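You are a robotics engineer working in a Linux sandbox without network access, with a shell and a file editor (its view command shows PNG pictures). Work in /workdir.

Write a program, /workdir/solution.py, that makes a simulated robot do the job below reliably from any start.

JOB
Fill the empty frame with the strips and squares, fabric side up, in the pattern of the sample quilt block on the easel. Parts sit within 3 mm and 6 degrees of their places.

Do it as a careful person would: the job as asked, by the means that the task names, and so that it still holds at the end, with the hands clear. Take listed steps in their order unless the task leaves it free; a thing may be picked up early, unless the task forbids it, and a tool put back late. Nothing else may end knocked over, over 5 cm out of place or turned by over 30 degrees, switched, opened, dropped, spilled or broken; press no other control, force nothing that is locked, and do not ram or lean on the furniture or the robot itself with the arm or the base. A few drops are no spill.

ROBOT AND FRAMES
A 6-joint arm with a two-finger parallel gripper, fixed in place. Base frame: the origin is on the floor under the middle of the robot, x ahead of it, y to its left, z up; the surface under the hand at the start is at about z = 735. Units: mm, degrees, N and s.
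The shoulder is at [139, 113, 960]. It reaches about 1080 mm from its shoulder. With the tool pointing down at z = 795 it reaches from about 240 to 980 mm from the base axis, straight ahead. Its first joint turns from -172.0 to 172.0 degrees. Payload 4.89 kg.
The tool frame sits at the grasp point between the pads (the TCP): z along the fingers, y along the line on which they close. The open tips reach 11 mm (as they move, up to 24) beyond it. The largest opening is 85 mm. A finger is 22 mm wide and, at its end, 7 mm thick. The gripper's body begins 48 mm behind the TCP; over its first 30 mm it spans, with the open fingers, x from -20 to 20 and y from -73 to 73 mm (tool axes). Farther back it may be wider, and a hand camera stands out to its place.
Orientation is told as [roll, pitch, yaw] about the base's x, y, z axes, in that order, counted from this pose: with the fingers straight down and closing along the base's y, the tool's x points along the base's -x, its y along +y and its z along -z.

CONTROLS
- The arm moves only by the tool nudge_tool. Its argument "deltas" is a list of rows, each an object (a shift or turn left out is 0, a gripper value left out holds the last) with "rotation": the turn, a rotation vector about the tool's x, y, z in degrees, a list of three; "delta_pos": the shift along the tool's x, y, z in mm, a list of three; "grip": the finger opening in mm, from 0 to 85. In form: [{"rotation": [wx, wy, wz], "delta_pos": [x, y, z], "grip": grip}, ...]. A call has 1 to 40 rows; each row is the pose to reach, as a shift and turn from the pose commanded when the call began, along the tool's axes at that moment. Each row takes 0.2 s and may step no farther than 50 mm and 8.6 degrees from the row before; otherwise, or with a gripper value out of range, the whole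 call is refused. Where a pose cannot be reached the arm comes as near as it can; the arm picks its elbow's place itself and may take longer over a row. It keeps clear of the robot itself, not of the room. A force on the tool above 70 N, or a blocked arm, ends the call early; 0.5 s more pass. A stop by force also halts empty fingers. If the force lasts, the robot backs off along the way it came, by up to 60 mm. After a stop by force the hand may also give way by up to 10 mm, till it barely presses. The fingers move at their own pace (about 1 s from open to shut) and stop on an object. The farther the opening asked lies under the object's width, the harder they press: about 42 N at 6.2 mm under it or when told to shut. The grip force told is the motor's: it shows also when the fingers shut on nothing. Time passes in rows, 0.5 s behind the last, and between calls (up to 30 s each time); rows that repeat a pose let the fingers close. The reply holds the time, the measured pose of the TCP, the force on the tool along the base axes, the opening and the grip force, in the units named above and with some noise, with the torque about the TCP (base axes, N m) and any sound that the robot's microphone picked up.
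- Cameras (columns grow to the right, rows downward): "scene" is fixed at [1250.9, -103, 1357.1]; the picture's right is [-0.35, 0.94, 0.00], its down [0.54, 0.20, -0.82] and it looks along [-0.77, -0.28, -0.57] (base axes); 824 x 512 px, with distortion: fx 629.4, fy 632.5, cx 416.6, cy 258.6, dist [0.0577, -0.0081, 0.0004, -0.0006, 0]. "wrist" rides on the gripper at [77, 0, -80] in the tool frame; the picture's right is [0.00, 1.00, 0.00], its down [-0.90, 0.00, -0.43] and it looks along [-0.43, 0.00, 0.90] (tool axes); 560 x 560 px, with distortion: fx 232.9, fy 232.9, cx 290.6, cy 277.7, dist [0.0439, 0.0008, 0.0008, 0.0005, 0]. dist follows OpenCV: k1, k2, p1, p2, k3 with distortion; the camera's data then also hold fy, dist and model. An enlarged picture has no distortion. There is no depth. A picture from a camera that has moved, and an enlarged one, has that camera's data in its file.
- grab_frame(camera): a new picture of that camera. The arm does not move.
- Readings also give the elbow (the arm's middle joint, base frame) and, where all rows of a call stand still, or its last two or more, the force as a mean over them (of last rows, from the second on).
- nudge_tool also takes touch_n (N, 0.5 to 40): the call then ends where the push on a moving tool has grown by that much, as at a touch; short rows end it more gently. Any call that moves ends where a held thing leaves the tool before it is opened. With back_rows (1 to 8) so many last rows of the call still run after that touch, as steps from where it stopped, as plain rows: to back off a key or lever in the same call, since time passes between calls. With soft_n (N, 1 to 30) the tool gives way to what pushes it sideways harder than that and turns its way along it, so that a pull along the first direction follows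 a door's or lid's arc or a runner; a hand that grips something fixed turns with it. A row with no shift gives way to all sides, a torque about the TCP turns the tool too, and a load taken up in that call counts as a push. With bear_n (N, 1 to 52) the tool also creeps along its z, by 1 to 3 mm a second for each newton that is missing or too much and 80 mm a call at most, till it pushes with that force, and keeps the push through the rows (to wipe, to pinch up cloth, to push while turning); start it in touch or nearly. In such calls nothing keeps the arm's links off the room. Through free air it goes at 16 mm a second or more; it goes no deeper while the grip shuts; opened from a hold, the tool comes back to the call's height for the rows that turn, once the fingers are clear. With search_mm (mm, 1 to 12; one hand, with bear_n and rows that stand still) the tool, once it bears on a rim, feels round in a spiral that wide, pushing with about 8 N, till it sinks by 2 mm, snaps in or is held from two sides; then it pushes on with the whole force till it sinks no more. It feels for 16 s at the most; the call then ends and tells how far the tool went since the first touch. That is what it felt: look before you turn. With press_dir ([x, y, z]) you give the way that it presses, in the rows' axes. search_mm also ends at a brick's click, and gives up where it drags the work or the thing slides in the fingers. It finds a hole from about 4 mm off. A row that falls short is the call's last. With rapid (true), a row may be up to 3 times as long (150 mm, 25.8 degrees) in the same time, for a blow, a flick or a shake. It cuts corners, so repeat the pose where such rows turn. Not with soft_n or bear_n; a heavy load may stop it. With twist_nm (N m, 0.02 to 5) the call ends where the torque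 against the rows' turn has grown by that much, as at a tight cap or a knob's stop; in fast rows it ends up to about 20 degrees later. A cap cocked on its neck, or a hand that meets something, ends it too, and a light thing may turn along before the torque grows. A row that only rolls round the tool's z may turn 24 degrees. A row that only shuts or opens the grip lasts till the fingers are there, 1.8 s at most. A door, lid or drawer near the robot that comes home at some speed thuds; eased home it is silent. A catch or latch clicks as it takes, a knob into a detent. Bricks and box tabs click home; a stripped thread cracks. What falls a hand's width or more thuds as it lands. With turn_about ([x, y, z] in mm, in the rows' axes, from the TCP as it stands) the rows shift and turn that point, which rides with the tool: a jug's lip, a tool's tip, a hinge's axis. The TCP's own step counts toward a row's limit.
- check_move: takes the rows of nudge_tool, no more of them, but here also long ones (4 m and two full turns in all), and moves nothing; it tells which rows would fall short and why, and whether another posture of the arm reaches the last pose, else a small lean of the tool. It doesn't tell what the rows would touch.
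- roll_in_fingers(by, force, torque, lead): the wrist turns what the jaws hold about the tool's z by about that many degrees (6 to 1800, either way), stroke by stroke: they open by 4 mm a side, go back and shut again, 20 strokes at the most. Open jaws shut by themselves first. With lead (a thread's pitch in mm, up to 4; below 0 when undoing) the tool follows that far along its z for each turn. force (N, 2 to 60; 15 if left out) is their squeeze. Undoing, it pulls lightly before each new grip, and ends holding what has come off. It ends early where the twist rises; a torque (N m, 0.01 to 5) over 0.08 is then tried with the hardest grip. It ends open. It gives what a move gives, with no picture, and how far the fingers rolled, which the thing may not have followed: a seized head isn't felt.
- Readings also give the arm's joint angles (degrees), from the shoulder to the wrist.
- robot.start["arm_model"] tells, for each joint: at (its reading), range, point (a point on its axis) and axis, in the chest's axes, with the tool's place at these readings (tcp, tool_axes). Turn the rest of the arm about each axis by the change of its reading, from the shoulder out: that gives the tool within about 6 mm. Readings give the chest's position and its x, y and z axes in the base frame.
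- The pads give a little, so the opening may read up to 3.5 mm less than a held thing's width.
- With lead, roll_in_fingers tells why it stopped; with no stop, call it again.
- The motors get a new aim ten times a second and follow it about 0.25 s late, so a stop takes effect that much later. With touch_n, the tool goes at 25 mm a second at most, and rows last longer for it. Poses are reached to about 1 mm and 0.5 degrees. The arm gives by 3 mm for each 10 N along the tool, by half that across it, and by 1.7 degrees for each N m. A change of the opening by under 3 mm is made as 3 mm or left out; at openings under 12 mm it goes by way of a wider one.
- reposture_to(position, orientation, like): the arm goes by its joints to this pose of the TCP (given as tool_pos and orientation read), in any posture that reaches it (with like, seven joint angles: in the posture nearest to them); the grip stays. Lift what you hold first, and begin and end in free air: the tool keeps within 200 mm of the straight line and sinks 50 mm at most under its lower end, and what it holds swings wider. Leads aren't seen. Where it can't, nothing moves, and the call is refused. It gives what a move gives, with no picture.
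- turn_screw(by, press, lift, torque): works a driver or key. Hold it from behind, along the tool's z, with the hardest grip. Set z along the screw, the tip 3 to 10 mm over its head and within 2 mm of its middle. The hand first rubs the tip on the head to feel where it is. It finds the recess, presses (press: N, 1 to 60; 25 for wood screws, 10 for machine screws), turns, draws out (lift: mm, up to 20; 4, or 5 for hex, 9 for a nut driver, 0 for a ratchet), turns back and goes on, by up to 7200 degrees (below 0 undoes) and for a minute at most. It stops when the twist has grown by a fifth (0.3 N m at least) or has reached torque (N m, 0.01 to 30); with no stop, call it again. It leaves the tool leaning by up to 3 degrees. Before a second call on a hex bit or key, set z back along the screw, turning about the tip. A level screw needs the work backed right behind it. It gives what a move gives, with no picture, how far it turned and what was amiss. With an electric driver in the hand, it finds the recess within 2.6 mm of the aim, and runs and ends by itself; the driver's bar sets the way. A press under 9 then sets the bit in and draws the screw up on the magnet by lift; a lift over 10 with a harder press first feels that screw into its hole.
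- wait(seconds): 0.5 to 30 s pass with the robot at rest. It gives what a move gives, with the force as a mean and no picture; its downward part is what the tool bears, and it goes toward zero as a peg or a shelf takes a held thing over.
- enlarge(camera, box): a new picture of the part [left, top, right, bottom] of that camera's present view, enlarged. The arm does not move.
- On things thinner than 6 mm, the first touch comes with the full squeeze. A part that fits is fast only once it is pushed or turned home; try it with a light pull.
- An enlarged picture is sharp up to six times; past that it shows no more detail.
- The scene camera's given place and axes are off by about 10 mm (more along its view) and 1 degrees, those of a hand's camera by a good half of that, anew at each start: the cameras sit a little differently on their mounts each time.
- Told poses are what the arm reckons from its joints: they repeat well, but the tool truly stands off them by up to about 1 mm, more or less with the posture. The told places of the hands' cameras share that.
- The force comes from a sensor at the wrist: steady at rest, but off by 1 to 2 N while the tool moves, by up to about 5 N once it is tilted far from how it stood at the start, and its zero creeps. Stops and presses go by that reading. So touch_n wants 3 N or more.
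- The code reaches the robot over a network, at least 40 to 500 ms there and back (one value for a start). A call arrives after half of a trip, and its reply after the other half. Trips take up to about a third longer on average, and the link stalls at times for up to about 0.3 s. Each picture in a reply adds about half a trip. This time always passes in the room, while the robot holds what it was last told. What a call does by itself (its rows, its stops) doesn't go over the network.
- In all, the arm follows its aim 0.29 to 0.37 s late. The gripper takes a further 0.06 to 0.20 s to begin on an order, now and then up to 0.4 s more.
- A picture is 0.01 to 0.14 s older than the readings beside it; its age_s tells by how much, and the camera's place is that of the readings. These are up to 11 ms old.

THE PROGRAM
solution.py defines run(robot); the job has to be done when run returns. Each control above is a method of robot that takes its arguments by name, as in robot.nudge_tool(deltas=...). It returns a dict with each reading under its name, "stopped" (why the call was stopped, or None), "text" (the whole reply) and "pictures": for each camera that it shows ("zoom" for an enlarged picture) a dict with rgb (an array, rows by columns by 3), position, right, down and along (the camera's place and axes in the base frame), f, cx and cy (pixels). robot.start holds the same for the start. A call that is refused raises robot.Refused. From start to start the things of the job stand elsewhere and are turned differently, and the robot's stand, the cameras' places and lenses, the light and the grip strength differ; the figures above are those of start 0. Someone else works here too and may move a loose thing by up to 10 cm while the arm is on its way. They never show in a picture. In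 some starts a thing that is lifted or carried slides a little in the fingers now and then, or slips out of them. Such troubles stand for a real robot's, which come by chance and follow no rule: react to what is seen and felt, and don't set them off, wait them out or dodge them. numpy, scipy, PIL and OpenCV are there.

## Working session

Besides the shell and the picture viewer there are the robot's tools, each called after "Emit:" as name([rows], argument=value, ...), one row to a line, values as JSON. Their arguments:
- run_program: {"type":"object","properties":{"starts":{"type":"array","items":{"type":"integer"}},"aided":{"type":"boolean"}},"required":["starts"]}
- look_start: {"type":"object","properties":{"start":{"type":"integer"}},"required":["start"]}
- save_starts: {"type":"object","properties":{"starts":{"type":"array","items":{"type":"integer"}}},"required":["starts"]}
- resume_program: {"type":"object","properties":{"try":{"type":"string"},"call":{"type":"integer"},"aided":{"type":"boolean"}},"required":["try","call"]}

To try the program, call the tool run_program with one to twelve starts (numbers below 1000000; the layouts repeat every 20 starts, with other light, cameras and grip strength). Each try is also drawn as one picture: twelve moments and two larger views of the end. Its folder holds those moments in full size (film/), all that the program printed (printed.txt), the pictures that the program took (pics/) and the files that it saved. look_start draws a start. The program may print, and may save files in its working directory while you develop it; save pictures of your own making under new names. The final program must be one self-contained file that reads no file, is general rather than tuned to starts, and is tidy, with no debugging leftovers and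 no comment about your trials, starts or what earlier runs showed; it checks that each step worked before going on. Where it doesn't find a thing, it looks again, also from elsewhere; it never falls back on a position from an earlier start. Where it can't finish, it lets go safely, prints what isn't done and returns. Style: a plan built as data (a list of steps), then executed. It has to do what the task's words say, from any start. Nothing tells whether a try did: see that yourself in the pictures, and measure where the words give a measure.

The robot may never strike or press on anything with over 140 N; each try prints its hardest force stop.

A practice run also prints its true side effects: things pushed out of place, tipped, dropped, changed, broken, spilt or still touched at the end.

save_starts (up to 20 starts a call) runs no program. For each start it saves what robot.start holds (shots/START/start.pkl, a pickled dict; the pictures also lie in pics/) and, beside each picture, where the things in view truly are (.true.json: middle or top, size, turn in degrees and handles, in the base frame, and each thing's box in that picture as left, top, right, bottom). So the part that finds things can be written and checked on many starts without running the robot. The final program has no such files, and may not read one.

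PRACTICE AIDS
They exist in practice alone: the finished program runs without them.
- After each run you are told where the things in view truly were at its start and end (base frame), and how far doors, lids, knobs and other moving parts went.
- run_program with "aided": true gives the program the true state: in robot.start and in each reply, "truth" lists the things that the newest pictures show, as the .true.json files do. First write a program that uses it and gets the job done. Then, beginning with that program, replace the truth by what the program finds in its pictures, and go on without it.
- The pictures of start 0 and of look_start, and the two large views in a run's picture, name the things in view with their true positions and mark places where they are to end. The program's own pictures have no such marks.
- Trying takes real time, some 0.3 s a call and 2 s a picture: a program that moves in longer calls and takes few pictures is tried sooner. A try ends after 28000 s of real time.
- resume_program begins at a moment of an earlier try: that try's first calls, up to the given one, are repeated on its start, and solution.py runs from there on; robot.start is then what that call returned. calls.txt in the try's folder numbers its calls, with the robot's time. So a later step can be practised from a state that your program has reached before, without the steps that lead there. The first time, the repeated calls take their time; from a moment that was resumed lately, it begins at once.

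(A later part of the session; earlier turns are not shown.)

```bash
cd /workdir; cat src/c_search.py
```

```text
def likeness_plans(views, middle, reach, step, heights, colours, boxes=()):
    """For each colour, how well it fills all the heights over a level square; and where that was seen."""
    totals, count = dict.fromkeys(colours, 0.0), 0
    for view in views:
        tints, valid = zip(*(view.plan(middle + UP * height, reach, step, boxes) for height in heights))
        valid = np.all(valid, axis=0)
        count = count + valid
        for colour in colours:
            levels = [cv2.GaussianBlur(np.clip(likeness(t, colour), 0, 1), (0, 0), 2.5 / step) for t in tints]
            totals[colour] += valid * np.min(levels, axis=0)
    return {colour: (total / np.maximum(count, 1)).astype(np.float32) for colour, total in totals.items()}, count > 0


def footprints(plan, valid, middle, reach, step, length, width, count):
    """The likeliest (score, pose) pairs of a rectangle of this size on a plan."""
    def score_at(angle):
        mean = band_means(plan, valid, angle, step)
        ends = [mean(x * (length / 2 + 8), 0, 6, width - 6, 0.4) for x in (-1, 1)]
        sides = [mean(0, y * (width / 2 + 8), length - 6, 6, 0.4) for y in (-1, 1)]
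        parts = [mean(x * (length - CELL) / 2, 0, CELL - 4, width - 4, 0.3) for x in (-1, 1)]
        inside = (mean(0, 0, length - 3, width - 3, 0.3) + np.minimum(*parts)) / 2
        return inside - 0.55 * (np.maximum(*ends) + np.maximum(*sides))

    turns = np.arange(0, 90 if length == width else 180, np.clip(500 / length, 4, 10))
    return best_places(score_at, turns, middle, reach, step, count, CELL)


def face_points(pose, length, width, step):
    xs, ys = (np.linspace(-size / 2, size / 2, int(size / step)) for size in (length, width))
    return pose.out(np.stack([*np.meshgrid(xs, ys), np.zeros((len(ys), len(xs)))], -1))


def face_tints(views, pose, length, width, boxes=()):
    """The tints that the views show on a rectangle round the pose."""
    points, tints = face_points(pose, length, width, 1.5), []
    for view in views:
        rgb, inside = view.colours(points)
        tints.append(view.tints(rgb)[inside & ~view.hidden(points, boxes)])
    return np.concatenate(tints)


def has_colour(views, pose, colour, cells, boxes=()):
    tints = face_tints(views, pose * Pose.at(z=PIECE_H), cells * CELL - 6, CELL - 8, boxes)
    return len(tints) > 20 and mismatches(np.median(tints, axis=0))[colour] < 0.06


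def print_share(views, pose, cells, boxes=()):
    """How much of the piece's fabric side shows the small motifs of a print; PRINTED if it is out of sight."""
    face = pose * Pose.at(z=PIECE_H)
    points, marked = face_points(face, cells * CELL - 5, CELL - 5, 0.5), []
    for view in views:
        eye = face.into(view.camera.pos)
        if eye[2] > 0.25 * np.linalg.norm(eye):
            rgb, inside = view.colours(points)
            rgb = cv2.GaussianBlur(rgb, (0, 0), 1.0)
            ground = cv2.medianBlur(rgb.astype(np.uint8), 19)
            contrast = np.abs(np.log((rgb + 10) / (ground + 10.0))).max(-1)
            marked += list(contrast[inside & ~view.hidden(points, boxes)] > 0.13)
    return np.mean(marked) if len(marked) > 600 else PRINTED


def overlap(box, others):
    """How deep the box lies in any of the others, in mm."""
    shares = np.array(list(product(np.linspace(-0.45, 0.45, 13), (-0.45, 0, 0.45), (0.05, 0.5, 0.95))))
    points = box.pose.out(shares * (box.length, box.width, box.height))
    return -min((other.distance(points).min() for other in others), default=0)


def search_pieces(views, kinds, middle, reach, boxes, allowed):
    """The best match for each (colour, cells) that is seen at an allowed point on the level of the middle."""
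    step, found, taken = 2.5, {}, []
    colours = {colour for colour, _ in kinds}
    plans, valid = likeness_plans(views, middle, reach, step, (4, PIECE_H - 1), colours, boxes)
    for colour, cells in sorted(kinds, key=lambda kind: -kind[1]):
        fits, size = [], piece_size(cells)
        for score, pose in footprints(plans[colour], valid, middle, reach, step, cells * CELL, CELL, 5):
            if score > 0.2 and allowed(pose.pos) and overlap(Box(pose, *size), taken) < 7:
                fit = fit_shape(views, box_shape(colour, size), pose, (5, 5, 0, 8, 0, 0), (6, 4, 3), boxes)
                if fit.fixed and has_colour(views, fit.pose, colour, cells, boxes):
                    fits.append((score + fit.share + 0.5 * fit.sound, fit))
        if fits:
            fit = found[colour, cells] = max(fits, key=first)[1]
            taken += [Box(fit.pose, *size)] * int(fit.sound)
    return found


def search_fallen(views, colour, cells, middle, reach, boxes):
    """Rough poses of the middle of a piece that may lie on other things, the likeliest first."""
    step, guesses = 2.5, []
    for height in (9, 19, 29, 39):
        level = middle + UP * height
        plans, valid = likeness_plans(views, level, reach, step, (-3, 4), [colour], boxes)
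        guesses += footprints(plans[colour], valid, level, reach, step, cells * CELL, CELL, 6)
    known = [box for box in boxes if box.colour == colour]
    guesses.sort(key=lambda guess: np.linalg.norm(guess[1].pos - middle) / 1500 - guess[0])
    return [pose for score, pose in guesses if score > 0.08 and all(box.distance(pose.pos) > 3 for box in known)]


def colour_volume(views, colour, middle, reach, step, boxes):
    """How well the views agree on the colour, on a grid (z, y, x) over the table."""
    alike, levels = alike_boxes(boxes, colour), []
    for height in np.arange(0, 100, step):
        total = count = 0
        points = level_grid(middle + UP * height, reach, step)
        for view in views:
            tints, valid = view.plan(middle + UP * height, reach, step, boxes)
            level = np.clip(likeness(tints, colour), 0, 1)
            for box in alike:
                level *= 1 - 0.4 * box.crossed(view.camera.pos, 3 * points - 2 * view.camera.pos)
            total, count = total + valid * level, count + valid
        levels.append((total / np.maximum(count, 1.5)) ** 2)
    return np.array(levels)


def likely_poses(views, colour, cells, middle, boxes):
    """Poses near the middle in which a piece lies wholly where the views show its colour, the likeliest first."""
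    step, reach, rng = 3.0, cells * CELL / 2 + 60, np.random.default_rng(0)
    volume = colour_volume(views, colour, middle, reach, step, boxes)
    points = np.array(list(product(np.linspace(-1, 1, 3 * cells) * (cells * CELL / 2 - 2), (-10, 0, 10), (-7, 7))))

    def best(trials, count):
        axes = Rotation.from_euler("xyz", trials[:, :2:-1], degrees=True).as_matrix()
        places = trials[:, None, :3] + points @ axes.transpose(0, 2, 1) + (reach, reach, 0)
        return trials[np.argsort(-map_coordinates(volume, places.T[::-1] / step, order=1).mean(0))[:count]]

    lean = min(90, 200 / cells)
    poses = []
    for trials in rng.uniform((-50, -50, 9, 0, -lean, -90), (50, 50, 45, 180, lean, 90), (5, 6000, 6)):
        for spread in (8, 6, 4, 3, 2, 1):
            kept = best(trials, 20)
            trials = np.r_[kept, np.repeat(kept, 25, 0) + rng.normal(size=(500, 6)) * spread * (1, 1, 1, 2, 2, 3)]
        poses.append(best(trials, 1)[0])
    return [Pose.at(*pose).shifted(middle) for pose in best(np.array(poses), len(poses))]


def fit_fallen(views, colour, cells, middle, boxes):
    """The pose of a piece near the middle that may lie tilted, on its side or upside down; or None."""
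    turns = [Pose.at(), Pose.at(roll=90), Pose.at(roll=45), Pose.at(roll=-45)] + [Pose.at(pitch=90)] * (cells == 1)
    levels, results = middle[2] + np.array([0, FLOOR_H, WALL_H, FLOOR_H + PIECE_H]), []
    for guess, turn in product(likely_poses(views, colour, cells, middle, boxes), turns):
        start = guess * turn * Pose.at(z=-PIECE_H / 2)
        box = standing_box(start, colour, cells)
        shape = box_shape(colour, (box.length, box.width, box.height))
        free = fit_shape(views, shape, box.pose, (8, 8, 8, 15, 15, 15), (9, 6, 3, 1.5), boxes)
        flat = Pose.at(*free.pose.pos[:2], levels[np.abs(levels - free.pose.pos[2]).argmin()], free.pose.yaw)
        for fit in (free, fit_shape(views, shape, flat, (8, 8, 0, 15, 0, 0), (6, 3, 1.5), boxes)):
            pose = fit.pose * box.pose.inverse() * start
            placed = standing_box(pose, colour, cells)
            sunk = max(middle[2] - placed.corners()[:, 2].min(), overlap(placed, boxes))
            if fit.fixed and fit.share > 0.55 and sunk < 4:
                poses = [pose, pose * Pose.at(z=PIECE_H, roll=180)]
                printed, pose = max(((print_share(views, pose, cells, boxes), pose) for pose in poses), key=first)
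                results.append((fit.share + 0.1 * (printed > PRINTED) + 0.03 * (fit is not free), pose))
    return max(results, key=first, default=(0, None))[1]


class Clutter:
    """Whatever is neither bare table nor one of the known boxes, as a level map."""
    REACH, STEP, HEIGHT = 600.0, 5.0, 60.0

    def __init__(self, views, middle, boxes):
        bare = seen = 0
        for view in views:
            tints, valid = view.plan(middle, self.REACH, self.STEP, boxes)
            bare, seen = bare + valid * (np.linalg.norm(tints[..., :2], axis=-1) < 0.16), seen + valid
        free = bare > 0.5 * seen
        points = face_points(Pose.at(*middle), 2 * self.REACH, 2 * self.REACH, 2 * self.REACH / (len(free) + 0.5))
        for box in boxes:
            free |= box.distance(points) < 10
        free = cv2.morphologyEx(free.astype(np.uint8), cv2.MORPH_CLOSE, np.ones((3, 3), np.uint8))
        self.middle = middle
        self.gaps, self.depths = (cv2.distanceTransform(mask, cv2.DIST_L2, 3) * self.STEP for mask in (free, 1 - free))

    def index(self, points):
        index = np.round(((points - self.middle)[..., :2] + self.REACH) / self.STEP)
        index = np.clip(index, 0, len(self.gaps) - 1).astype(int)
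        return index[..., 1], index[..., 0]

    def distance(self, points):
        return np.maximum(self.gaps[self.index(points)], points[..., 2] - self.middle[2] - self.HEIGHT)

    def depth(self, point):
        """How far the point lies from bare table."""
        return self.depths[self.index(point)]


def cell_middles():
    ticks = (np.arange(GRID) - (GRID - 1) / 2) * CELL
    return np.stack([*np.meshgrid(ticks, ticks), np.zeros((GRID, GRID))], -1)


def search_easel(views, middle, reach, step, yaws):
    """The (score, easel) whose square best shows the colours of the kit in their amounts, and none round it."""
    amounts = 4 * np.array([sum(cells for name, cells in KIT if name == colour) for colour in COLOURS])
    unlike_wood = np.array([colour not in ("orange", "red", "white") for colour in COLOURS], np.float32)
    ticks = (np.arange(2 * GRID + 2) - GRID - 0.5) * CELL / 2
    points = Easel(Pose.at()).face.out(np.stack([*np.meshgrid(ticks, ticks), np.zeros((len(ticks),) * 2)], -1))
    margin, inner, outer = int(130 / step), [], []
    for row in points:
        total, count = 0, 0
        for view in views:
            tints, valid = view.plan(middle + UP * row[0, 2], reach + margin * step, step)
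            levels = [valid * (mismatch == 0) * (likeness(tints, colour) > 0.5)
                      for colour, mismatch in mismatches(tints).items()]
            total, count = total + np.dstack(levels).astype(np.float32), count + valid.astype(np.float32)
        inner.append(cv2.GaussianBlur(total / np.maximum(count, 1)[..., None], (0, 0), 3 / step))
        outer.append(inner[-1] @ unlike_wood)
    size, peaks = len(inner[0]) - 2 * margin, []
    for yaw in yaws:
        counts = spill = 0
        shifts = np.round(Pose.at(yaw=yaw).out(points) / step).astype(int) + margin
        for row, col in np.ndindex(len(ticks), len(ticks)):
            x, y, _ = shifts[row, col]
            if {row, col} & {0, len(ticks) - 1}:
                spill = spill + outer[row][y:y + size, x:x + size]
            else:
                counts = counts + inner[row][y:y + size, x:x + size]
        score = (np.minimum(counts, amounts).sum(-1) - spill) / amounts.sum()
        y, x = np.unravel_index(score.argmax(), score.shape)
        peaks.append((score[y, x], Easel(Pose.at(*middle, yaw).shifted([x * step - reach, y * step - reach, 0]))))
    return max(peaks, key=first)


def cell_mismatches(view, face):
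    """The mismatches of the cells of a block with this top face, and which cells were seen."""
    patches = [face_tints([view], face * Pose.at(*middle), 15, 15) for middle in cell_middles().reshape(-1, 3)]
    tints = np.array([np.median(patch, axis=0) if len(patch) else np.zeros(3) for patch in patches])
    seen = np.array([len(patch) > 40 for patch in patches])
    return mismatches(tints.reshape(GRID, GRID, 3)), seen.reshape(GRID, GRID)


def tile(costs, taken=frozenset(), left=tuple(KIT)):
    """The cheapest way to cover the free cells with the pieces left: (cost, [(colour, cells)]), or None."""
    if not left:
        return 0.0, []
    row, col = min(set(np.ndindex(GRID, GRID)) - taken)
    options = []
    for index, (colour, count) in enumerate(left):
        for cells in {tuple((row + k * down, col + k * (1 - down)) for k in range(count)) for down in (0, 1)}:
            if max(cells[-1]) < GRID and taken.isdisjoint(cells):
                values = [costs[colour][cell] for cell in cells]
                rest = max(values) < 0.2 and tile(costs, taken | set(cells), left[:index] + left[index + 1:])
                if rest:
                    options.append((sum(values) + rest[0], [(colour, cells)] + rest[1]))
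    return min(options, key=first) if options else None


def block_pose(cells, z):
    """The pose of a piece that covers these cells, counted from the middle of the block."""
    x, y, _ = np.mean([cell_middles()[cell] for cell in cells], axis=0)
    return Pose.at(x, y, z, 90.0 if cells[0][0] != cells[-1][0] else 0.0)


def read_sample(view, easel):
    """The easel's place and the sample's pieces as (colour, cells), or None if they are not clear."""
    easel = search_easel([view], easel.pose.pos, 80, 4.0, bearing(view.camera.pos - easel.pose.pos) + np.arange(20, 161, 3.5))[1]
    for _ in range(2):
        costs, seen = cell_mismatches(view, easel.face)
        tiling = seen.all() and tile(costs)
        if not tiling:
            return None
        shape = [ring for colour, cells in tiling[1] if colour != "white" for ring in
                 top_shape(colour, len(cells), Easel(Pose.at()).face * block_pose(cells, -PIECE_H))]
        easel = Easel(fit_shape([view], shape, easel.pose, (8, 8, 0, 5, 0, 0), (6, 4, 2)).pose)
    return easel, tiling[1]
```

```bash
cd /workdir; cat src/d_arm.py; sed -n 1,330p src/e_job.py
```

```text
class Trouble(Exception):
    """A step did not work."""


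def tip_depth(opening):
    """How far the fingertips reach beyond the grasp point."""
    return float(np.interp(opening, (0, 24, 45, 65, 85), (24.3, 24.1, 21.8, 17.5, 11.0)))


def hand_boxes(hand, opening):
    """The parts of the gripper that block the hand camera's view."""
    tip, half = tip_depth(opening), opening / 2
    boxes = [Box(hand * Pose.at(z=46), 45, 150, 60)]
    for side in (-1, 1):
        boxes += [Box(hand * Pose.at(0, side * (half + 4.5), -tip - 1), 25, 11, 41),
                  Box(hand * Pose.at(0, side * (half + 21), 30 - tip), 40, 42, 70)]
    return boxes


def hand_balls(opening):
    """Balls (x, y, z, radius) that cover the hand, with x away from its camera and z up from the grasp point."""
    tip, half = tip_depth(opening), opening / 2
    pad = [(x, half + 3.5, z - tip, 4) for x in (-7.5, 0, 7.5) for z in (3.5, 12, 22)]
    links = [(half + 7, 10 - tip, 4.5), (half + 8, 20 - tip, 5), (half + 9, 37 - tip, 7), (half + 26, 51 - tip, 8),
             (half / 2 + 43, 61 - tip / 2, 8), (60, 72, 9)]
    finger = pad + [(x, *link) for link in links for x in (-6, 6)]
    balls = [(x, side * y, z, radius) for x, y, z, radius in finger for side in (-1, 1)]
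    balls += [(0, y, 72, 28) for y in (-20, 20)] + [(0, 0, z, 42) for z in range(100, 221, 20)]
    balls += [(45, y, z, 16) for y in (-8, 8) for z in (96, 112)] + [(38, 0, 178, 10)]
    return np.array(balls + [(-50, 0, 110, 18), (-84, 0, 98, 26)], float)


def box_balls(box):
    """Balls that cover a strip."""
    count = int(box.length / 12) + 1
    line = np.linspace(12 - box.length / 2, box.length / 2 - 12, count)[:, None] * heading(0) + UP * box.height / 2
    return np.c_[box.pose.out(line), np.full(count, 14.0)]


def stance_of(pose, yaw):
    """A pose as (x, y, z, yaw, pitch, roll), wound to lie near the given yaw."""
    angles = Rotation.from_matrix(pose.axes).as_euler("xyz", degrees=True)[::-1]
    return np.r_[pose.pos, yaw + wrap(angles[0] - yaw), angles[1:]]


def shifted(stance, shift):
    return stance + shift @ np.eye(3, 6)


def raised(stance, height):
    return shifted(stance, UP * height)


def backed(stance, distance):
    """The stance drawn back along the fingers."""
    return shifted(stance, Rotation.from_euler("xyz", stance[..., :2:-1], degrees=True).apply(UP * distance))


def spaced(stances, step, turn=8.0):
    """Stances along the way, after the first, no farther apart than step (mm) and turn (degrees)."""
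    rows = []
    for start, end in zip(stances, stances[1:]):
        change = end - start
        count = max(np.linalg.norm(change[:3]) / step, np.abs(change[3:]).sum() / turn, 1)
        rows += list(np.linspace(start, end, int(np.ceil(count)) + 1)[1:])
    return np.array(rows)


class Arm:
    """Moves the hand through stances; their yaw is not wrapped, so that the wrist is never wound too far."""
    TOOL_AXES = np.diag([-1.0, 1.0, -1.0])
    STRETCH, SIDE_STEP, WRIST_LINK, HAND_LINK, WINDING = 808.0, 134.3, 100.0, 242.0, 162.0

    def __init__(self, robot):
        self.robot, self.reading = robot, robot.start
        self.base = np.array(robot.start["chest position"]) + robot.start["arm_model"]["point"][0]
        self.aim = self.stance

    @property
    def pose(self):
        return Pose.at(*self.reading["tool_pos"], *self.reading["orientation"][::-1])

    @property
    def stance(self):
        joints = self.reading["joint angles"]
        return stance_of(self.pose, joints[0] - joints[-1])

    @property
    def opening(self):
        return self.reading["opening"]

    def swing(self, points):
        """The angle of the first joint with the wrist at these points."""
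        x, y = np.moveaxis(np.asarray(points)[..., :2] - self.base[:2], -1, 0)
        return np.degrees(np.arctan2(y, x) - np.arcsin(np.minimum(self.SIDE_STEP / np.hypot(x, y), 1)))

    def windings(self, pose):
        """The stances that give this pose."""
        stance = stance_of(pose, self.swing(pose.pos))
        return stance + np.outer((0, -360, 360), np.eye(6)[3])

    def survey(self, stances, balls, obstacles):
        """For each stance, whether it is in reach, and the gap between the robot and the obstacles."""
        axes = Rotation.from_euler("xyz", stances[:, :2:-1], degrees=True).as_matrix()
        wrist = stances[:, :3] + self.HAND_LINK * axes[:, :, 2]
        swing = self.swing(wrist)
        side = np.c_[-np.sin(np.radians(swing)), np.cos(np.radians(swing)), np.zeros(len(swing))]
        link = np.cross(side, axes[:, :, 2])
        bend = wrist - self.WRIST_LINK * link / np.linalg.norm(link, axis=1, keepdims=True)
        forearm = bend - self.SIDE_STEP * side
        reached = ((np.linalg.norm(forearm - self.base, axis=1) < self.STRETCH)
                   & (np.linalg.norm((wrist - self.base)[:, :2], axis=1) > 250)
                   & (np.abs(swing - stances[:, 3]) < self.WINDING))
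        joints = np.stack([wrist, bend, (bend + forearm) / 2, forearm], 1)
        points = np.concatenate([stances[:, None, :3] + balls[:, :3] @ axes.transpose(0, 2, 1), joints], 1)
        radii = np.r_[balls[:, 3], np.full(4, 55.0)]
        gaps = [(obstacle.distance(points) - radii).min(1) for obstacle in obstacles]
        return reached, np.min([np.full(len(stances), np.inf), *gaps], axis=0)

    def route(self, goal, balls, obstacles, vias, climb):
        """The shortest clear way to the goal, by the given points; climb is the extra cost of each mm of height."""
        ends = np.array([self.aim, goal])
        margin = min(20.0, self.survey(ends, balls, obstacles)[1].min() - 1.5)
        angles = {(yaw, *lean) for yaw, *leans in ends[:, 3:] for lean in (leans, (0, 0))}
        nodes = np.array([(*via, *angle) for via in vias for angle in angles])
        reached, gaps = self.survey(nodes, balls, obstacles)
        nodes = np.r_[ends, nodes[reached & (gaps > margin)]]
        apart = np.linalg.norm((nodes[:, None] - nodes) * (1, 1, 1, 0.7, 2, 2), axis=-1)
        costs = 10 + apart * (1 + climb * np.maximum((nodes[:, None, 2] + nodes[:, 2]) / 2 - ends[:, 2].min(), 0))
        queue, done = [(0.0, 0.0, [0])], set()
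        while queue:
            _, cost, way = heapq.heappop(queue)
            if way[-1] in done:
                continue
            if len(way) > 1:
                reached, gaps = self.survey(spaced(nodes[way[-2:]], 10, 5), balls, obstacles)
                if not reached[2:].all() or gaps.min() < margin:
                    continue
            if way[-1] == 1:
                return list(nodes[way[1:]])
            done.add(way[-1])
            for node in set(range(len(nodes))) - done:
                further = cost + costs[way[-1], node]
                heapq.heappush(queue, (further + apart[node, 1], further, way + [node]))
        raise Trouble("there is no clear way for the arm")

    def move(self, *stances, step=40.0, grip=None, touch=None):
        """Go through the stances; False if the arm was stopped on the way."""
        rows = spaced([self.aim, *stances, stances[-1]], step)
        options = {} if touch is None else {"touch_n": touch}
        for start in range(0, len(rows), 40):
            part, origin = rows[start:start + 40], Pose.at(*self.aim)
            deltas = []
            for row in part:
                change = origin.inverse() * Pose.at(*row)
                turn = Rotation.from_matrix(change.axes).as_rotvec(degrees=True)
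                deltas.append({"delta_pos": (self.TOOL_AXES @ change.pos).tolist(),
                               "rotation": (self.TOOL_AXES @ turn).tolist(),
                               **({} if grip is None else {"grip": float(grip)})})
            self.reading = self.robot.nudge_tool(deltas=deltas, **options)
            if self.reading["stopped"]:
                self.resume(spaced([self.aim, *part], 0.2, 0.2))
                return False
            self.aim = part[-1]
        if np.abs(self.stance - self.aim).max() > 3.5 + 0.4 * np.linalg.norm(self.reading["ft_force"]):
            self.aim = self.stance
            raise Trouble("the arm fell short of its aim")
        return True

    def resume(self, way):
        """Take up the aim where the hand was stopped on its way."""
        misses = np.linalg.norm(way - self.stance, axis=1)
        self.aim = way[misses.argmin()] if misses.min() < 1.5 else self.stance

    def go(self, *stances, **options):
        if not self.move(*stances, **options):
            raise Trouble(f"the arm was stopped: {self.reading['stopped']}")

    def settle(self, stance):
        """Go to the stance, and take out what the readings show to be left over."""
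        self.go(stance, step=8)
        for _ in range(4):
            miss = (stance - self.stance) * (1, 1, 0, 1, 0, 0)
            if np.linalg.norm(miss) < 0.6:
                break
            self.go(self.aim + 0.6 * miss)

    def grip(self, opening):
        still = {"delta_pos": [0.0, 0.0, 0.0], "rotation": [0.0, 0.0, 0.0], "grip": float(opening)}
        self.reading = self.robot.nudge_tool(deltas=[still] * 3)
@dataclass(eq=False)
class Piece:
    """A strip or square: its slot in the frame, the way from there into free room, and where it lies.

    While its pose is in doubt, that is None and near tells where it was last. A piece that is disturbed may
    have fallen anyhow; one that the fingers have missed is not trusted to lie as a single look shows.
    """
    colour: str
    cells: int
    slot: Pose
    room: np.ndarray
    pose: Pose = None
    near: np.ndarray = None
    laid: bool = False
    disturbed: bool = False
    missed: bool = False

    def __str__(self):
        return f"the {self.colour} square" if self.cells == 1 else f"the {self.colour} strip of {self.cells} cells"

    @property
    def turns(self):
        """The turns that leave the piece looking the same."""
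        return range(0, 360, 90 if self.cells == 1 else 180)

    def box(self, pose=None):
        return standing_box(pose or self.pose, self.colour, self.cells)

    def shape(self, pose=Pose.at()):
        return box_shape(self.colour, piece_size(self.cells), pose)

    def lose(self, near=None):
        if near is not None or self.pose:
            self.near = self.pose.pos if near is None else near
        self.pose, self.laid = None, False


@dataclass
class Grasp:
    """Where the hand grips, how wide the piece is there, and how far the fingers open round it."""
    stance: np.ndarray
    width: float
    opening: float


@dataclass
class Load:
    """The piece in the hand, its pose there and its width between the pads."""
    piece: Piece
    pose: Pose
    width: float

    @property
    def straight(self):
        """Whether it is held level, by its sides, near its middle and with the fabric up."""
        return self.pose.tilt < 3 and abs(self.pose.pos[0]) < 13 and abs(self.width - CELL) < 1


def laying_order(tiling):
    """The pieces from the outside in, so that each can be laid against the wall or the ones before it."""
    free, left, pieces = set(np.ndindex(GRID, GRID)), list(tiling), []

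    def open_sides(cells):
        return [(x, y, 0.0) for x, y in ((1, 0), (-1, 0), (0, 1), (0, -1))
                if all((row + y, col + x) in free for row, col in cells)]

    while left:
        colour, cells = min(left, key=lambda entry: (len(open_sides(entry[1])), -len(entry[1])))
        room = np.array([*open_sides(cells), (0.0, 0.0, 0.0)][0])
        pieces.append(Piece(colour, len(cells), block_pose(cells, FLOOR_H), room))
        left.remove((colour, cells))
        free -= set(cells)
    return pieces


def square_to_pads(pose):
    """The pose in the hand that a piece takes when the pads have centred it and turned it flat against them."""
    middle = pose * Pose.at(z=PIECE_H / 2)
    across = middle.axes[:, np.abs(middle.axes[1]).argmax()]
    turn = Rotation.from_rotvec(np.cross(across, (0, np.sign(across[1]), 0))).as_matrix()
    return Pose(middle.pos * (1, 0, 1), turn @ middle.axes) * Pose.at(z=-PIECE_H / 2)


def tipping_leans(fabric):
    """Leans from which a piece, let go, falls with its fabric side nearer the top; that side faces this way now."""
    x, y, z = np.round(fabric)
    return [Pose.at(roll=roll) for roll in (58, -58)] if z < 0 else [Pose.at(pitch=-48 * x, roll=48 * y)]


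class Job:
    SURVEY_H = 315.0
    HOVER = 55.0
    CARRY_H = 40.0
    GRIP_DEPTH = 8.0
    TIP_GRIP = 4.3
    EASE = 2.0
    SWAY = 1.3
    SNUG = 0.8
    RUN_UP = 2.5
    PUSH_OPENING = 45.0

    def __init__(self, robot):
        self.robot, self.arm = robot, Arm(robot)
        self.lens, self.home = View(robot.start["pictures"]["wrist"], TABLE_TINT), self.arm.pose
        self.table, self.tint, self.mount = TABLE_Z, TABLE_TINT, np.zeros(6)
        self.frame = self.easel = self.clutter = self.load = None
        self.views, self.pieces, self.spots = [], [], []

    # What is known

    @property
    def laid(self):
        return [piece for piece in self.pieces if piece.laid]

    def on_table(self, point):
        return np.r_[point[:2], self.table]

    def table_box(self):
        return Box(Pose.at(z=self.table - 50), 4000, 4000, 50)

    def frame_box(self):
        return Box(self.frame, 2 * FRAME_OUT, 2 * FRAME_OUT, WALL_H)

    def low_boxes(self, piece=None):
        """The frame and the pieces other than this one, where they are known to be."""
        walls = [Box(self.frame * Pose.at(yaw=turn) * Pose.at((FRAME_OUT + FRAME_IN) / 2),
                     FRAME_OUT - FRAME_IN, 2 * FRAME_OUT, WALL_H) for turn in range(0, 360, 90)]
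        floor = Box(self.frame, 2 * FRAME_OUT, 2 * FRAME_OUT, FLOOR_H)
        return [floor, *walls, *(other.box() for other in self.pieces if other is not piece and other.pose)]

    def other_boxes(self, piece=None):
        """All that may hide the piece."""
        held = self.load and self.load.piece is not piece
        load = [self.load.piece.box(self.arm.pose * self.load.pose)] if held else []
        return self.easel.boxes() + self.low_boxes(piece) + load

    def set_frame(self, pose):
        for piece in self.laid:
            piece.pose = pose * self.frame.inverse() * piece.pose
        self.frame = pose

    # Moving

    def travel(self, goal, grip=None):
        """Take the hand to the goal by a way clear of the easel; a load is kept low."""
        balls = hand_balls(self.arm.opening)
        if grip is not None:
            balls = np.r_[balls, hand_balls(grip)]
        if self.load:
            balls = np.r_[balls, box_balls(self.load.piece.box(self.load.pose))]
        spots, low = [self.arm.aim[:3], goal[:3]], min(self.arm.aim[2], goal[2])
        spots += [spot + (self.arm.base - spot) * 0.15 for spot in spots]
        if self.easel:
            spots += [self.easel.pose.out(heading(turn) * 230 + (0, 28, 0)) for turn in range(0, 360, 45)]
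        heights = (low, max(self.arm.aim[2], goal[2]), self.table + 245)
        vias = {(x, y, max(z, low)) for x, y, _ in spots for z in heights}
        way = self.arm.route(goal, balls, [self.easel] if self.easel else [], vias, 0.01 if self.load else 0.0)
        if self.load:
            rows = spaced([self.arm.aim, *way], 10)
            lift = max(self.table + Clutter.HEIGHT + PIECE_H + tip_depth(CELL) - rows[:, 2].min(), 0)
            if self.arm.survey(rows, balls, [self.clutter])[1].min() < 0:
                way = [*raised(np.array([self.arm.aim, *way]), lift), goal]
        self.arm.go(*way, step=20 if self.load else 40, grip=grip)

    def best_stance(self, poses, opening):
        """The stance for whichever of these poses of the hand is in reach with most ease."""
        stances = np.concatenate([self.arm.windings(pose) for pose in poses])
        reached, gap = self.arm.survey(stances, hand_balls(opening), [self.easel])
        costs = np.abs(stances[:, 3] - self.arm.aim[3]) + 40 * np.maximum(10 - gap, 0)
        costs[~reached | (gap < -3)] = np.inf
        if not np.isfinite(costs.min()):
            raise Trouble("the hand has no room there")
        return stances[costs.argmin()]

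    def tips(self):
        return self.arm.pose.pos[2] - tip_depth(self.arm.opening)

    def rise(self, height):
        """Lift the fingertips to this height over the table: straight up, or inward where the reach ends."""
        above = raised(self.arm.aim, max(self.table + height - self.tips(), 0))
        goals = shifted(above, np.outer(np.arange(0, 150, 10), heading(bearing(self.arm.base - above[:3]))))
        self.arm.go(goals[self.arm.survey(goals, hand_balls(0), [])[0].argmax()], step=12)

    def feel_down(self, lowest, force):
        """Lower the hand gently; True if it touched something before its fingertips came to the height."""
        return not self.arm.move(raised(self.arm.aim, lowest - self.tips()), step=1.5, touch=force)

    def feel_floor(self):
        """The height under the hand at which two touches in a row agree."""
        height = np.inf
        while self.feel_down(self.table - 10, 4):
            if height - self.tips() < 1:
                return self.tips()
            height = self.tips()
            self.arm.go(raised(self.arm.aim, 6))
        raise Trouble("the floor of the frame was not felt")

    # Looking

    def look(self, box=None, margin=0.0):
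        """A picture from the hand: all of it, or enlarged round a box."""
        if box is None:
            picture = self.robot.grab_frame(camera="wrist")["pictures"]["wrist"]
        else:
            pixels = self.lens.project(self.home.out(self.arm.pose.into(box.corners(margin))))
            limit = min(self.lens.rgb.shape[:2])
            low, high = np.clip([pixels.min(0), pixels.max(0)], 0, limit)
            size = max(*(high - low), limit / 4)
            left, top = np.clip((low + high - size) / 2, 0, limit - size)
            window = [int(value) for value in (left, top, left + size, top + size)]
            picture = self.robot.enlarge(camera="wrist", box=window)["pictures"]["zoom"]
        return View(picture, self.tint, self.mount, hand_boxes(self.arm.pose, self.arm.opening))

    def look_round(self, point, turns):
        """Pictures from high over a point, with the hand at these turns of the wrist."""
        out = (point - self.arm.base) * (1, 1, 0)
        above = self.arm.base + out * np.clip(np.linalg.norm(out), 350, 790) / np.linalg.norm(out)
        yaws, views = self.arm.swing(above) + np.array(turns), []
        for yaw in sorted(yaws, key=lambda yaw: yaw * np.sign(yaws.mean() - self.arm.aim[3] + 1e-6)):
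            self.travel(np.r_[above[:2], self.table + self.SURVEY_H, yaw, 0, 0], grip=85)
            views.append(self.look())
        return views

    def look_closely(self, box):
        """Close pictures of a box from as many of four sides as the hand can get to."""
        stances, views = [], []
        for turn in range(30, 360, 90):
            for side, back, height in product((0, 40, -40), (50, 0), (110, 170, 240)):
                hand = Pose.at(*self.on_table(box.pose.pos), box.pose.yaw + turn + side) * Pose.at(-back, 0, height)
                stance = self.arm.windings(hand)[:1]
                reached, gap = self.arm.survey(stance, hand_balls(85), [self.easel])
                if reached[0] and gap[0] > 15:
                    stances.append(stance[0])
                    break
        for stance in sorted(stances, key=lambda stance: stance[3]):
            self.travel(stance, grip=85)
            views.append(self.look(box, 40))
        return views

    # Finding the frame and the sample

    def find_frame(self):
        """Find the frame with the fixed camera or by searching, and look at it and all round it from above."""
        self.rise(self.SURVEY_H - 30)
        picture = self.robot.grab_frame(camera="scene")["pictures"]["scene"]
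        guess = search_frame(View(picture, table_tint(picture["rgb"])), self.on_table(self.arm.base), 950)[1].pos
        ahead = bearing(self.home.pos - self.arm.base)
        for point in (guess, *(self.arm.base + heading(ahead + turn) * 600 for turn in (0, 35, -35, 70, -70))):
            self.views = self.look_round(point, range(-150, 151, 60))
            self.tint = np.median([table_tint(view.rgb) for view in self.views], axis=0)
            for view in self.views:
                view.tint[:2] = self.tint
            finds = [search_frame(view, self.on_table(self.arm.aim), 400) for view in self.views]
            score, self.frame = max(finds, key=first)
            if score > 0.4 and sum(np.linalg.norm(pose.pos - self.frame.pos) < 40 for _, pose in finds) > 1:
                if np.linalg.norm((self.frame.pos - self.arm.aim[:3])[:2]) > 100:
                    self.views += self.look_round(self.frame.pos, range(-150, 151, 60))
                return
        raise Trouble("the frame was not found")

    def measure_frame(self):
        """Touch the frame's floor for its height, then look at it from four sides to true up the hand camera."""
        self.find_frame()
        self.travel(np.r_[self.frame.pos[:2], self.table + 90, self.arm.aim[3:]], grip=0)
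        self.arm.go(raised(self.arm.aim, -35))
        touched = np.r_[self.arm.pose.pos[:2], self.feel_floor() - FLOOR_H]
        self.rise(80)
        self.frame.pos[2], swing, views = touched[2], self.arm.swing(touched), []
        for index, turn in enumerate(np.array([135, 45, -45, -135]) * np.sign(self.arm.aim[3] - swing)):
            hand = Pose.at(*self.frame.pos, swing + turn) * Pose.at(10, 25 * (-1) ** index, 120)
            self.travel(stance_of(hand, swing + turn), grip=85)
            views.append(self.look(self.frame_box(), 25))
        mount, self.frame, share = calibrate(views, self.frame)
        if share < 0.55 or np.abs(self.frame.into(touched)).max() > FRAME_IN - 14:
            raise Trouble("the views of the frame do not agree")
        self.table, self.mount = touched[2], mount
        for view in self.views:
            view.remount(mount)

    def study_sample(self):
        """Read the sample, and turn its pattern to lie in the frame as it looks from in front of the easel."""
        self.rise(self.SURVEY_H - 50)
        rough = search_easel(self.views, self.frame.pos, 390, 7.5, np.arange(0, 360, 10))[1]
        for side in (0, 35, -35):
            yaw = bearing(rough.pose.pos - self.frame.pos) + side
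            hand = Pose.at(*(rough.face.pos - heading(yaw) * 130 + UP * 180), yaw, -25)
            stance = self.arm.windings(hand)[0]
            swing = self.arm.swing(hand.pos)
            stance[3] = np.clip(stance[3], swing - 150, swing + 150)
            if self.arm.survey(stance[None], hand_balls(85), [])[0][0]:
                self.travel(stance, grip=85)
                result = read_sample(self.look(Box(rough.face, 144, 144, 0), 55), rough)
                if result:
                    self.easel, self.pieces = result[0], laying_order(result[1])
                    self.frame = self.frame * Pose.at(yaw=90 * round((self.easel.pose.yaw - self.frame.yaw) / 90))
                    return
        self.views = self.look_round(rough.pose.pos, range(-150, 151, 60))
        raise Trouble("the sample could not be read")

    def track_frame(self, view, reaches=(2.5, 1.5)):
        """Follow the frame and what is laid in it in a close view; False if it is not about where it was."""
        shape = frame_shape()[:1]
        for piece in self.laid:
            shape += piece.shape(piece.slot.shifted(-piece.room * PLAY))
        slack = (reaches[0], reaches[0], 0, reaches[0] / 2, 0, 0)
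        fit = fit_shape([view], shape, self.frame, slack, reaches, self.other_boxes())
        if fit.fixed:
            self.set_frame(fit.pose)
        return fit.fixed

    def refind_frame(self):
        """Look for the frame after it has been moved."""
        middle = self.frame.pos
        for turn in (0, 120, -120):
            self.travel(np.r_[middle[:2], self.table + 240, self.arm.swing(middle) + turn, 0, 0])
            view = self.look()
            contents, old = [piece.box(piece.slot) for piece in self.laid], self.frame
            pose = search_frame(view, middle, 240, contents)[1]
            self.set_frame(pose if contents else pose * Pose.at(yaw=90 * round((old.yaw - pose.yaw) / 90)))
            if self.track_frame(view, (6, 4, 2.5)):
                return
            self.set_frame(old)
        raise Trouble("the frame was not found again")

    # Finding the pieces

    def may_lie_at(self, point):
        """Whether a piece may be at the point: on or by bare table, or among the spots."""
        return (self.clutter is None or self.clutter.depth(point) < 20
                or np.linalg.norm(self.spots - self.on_table(point), axis=1).min() < 40)
```

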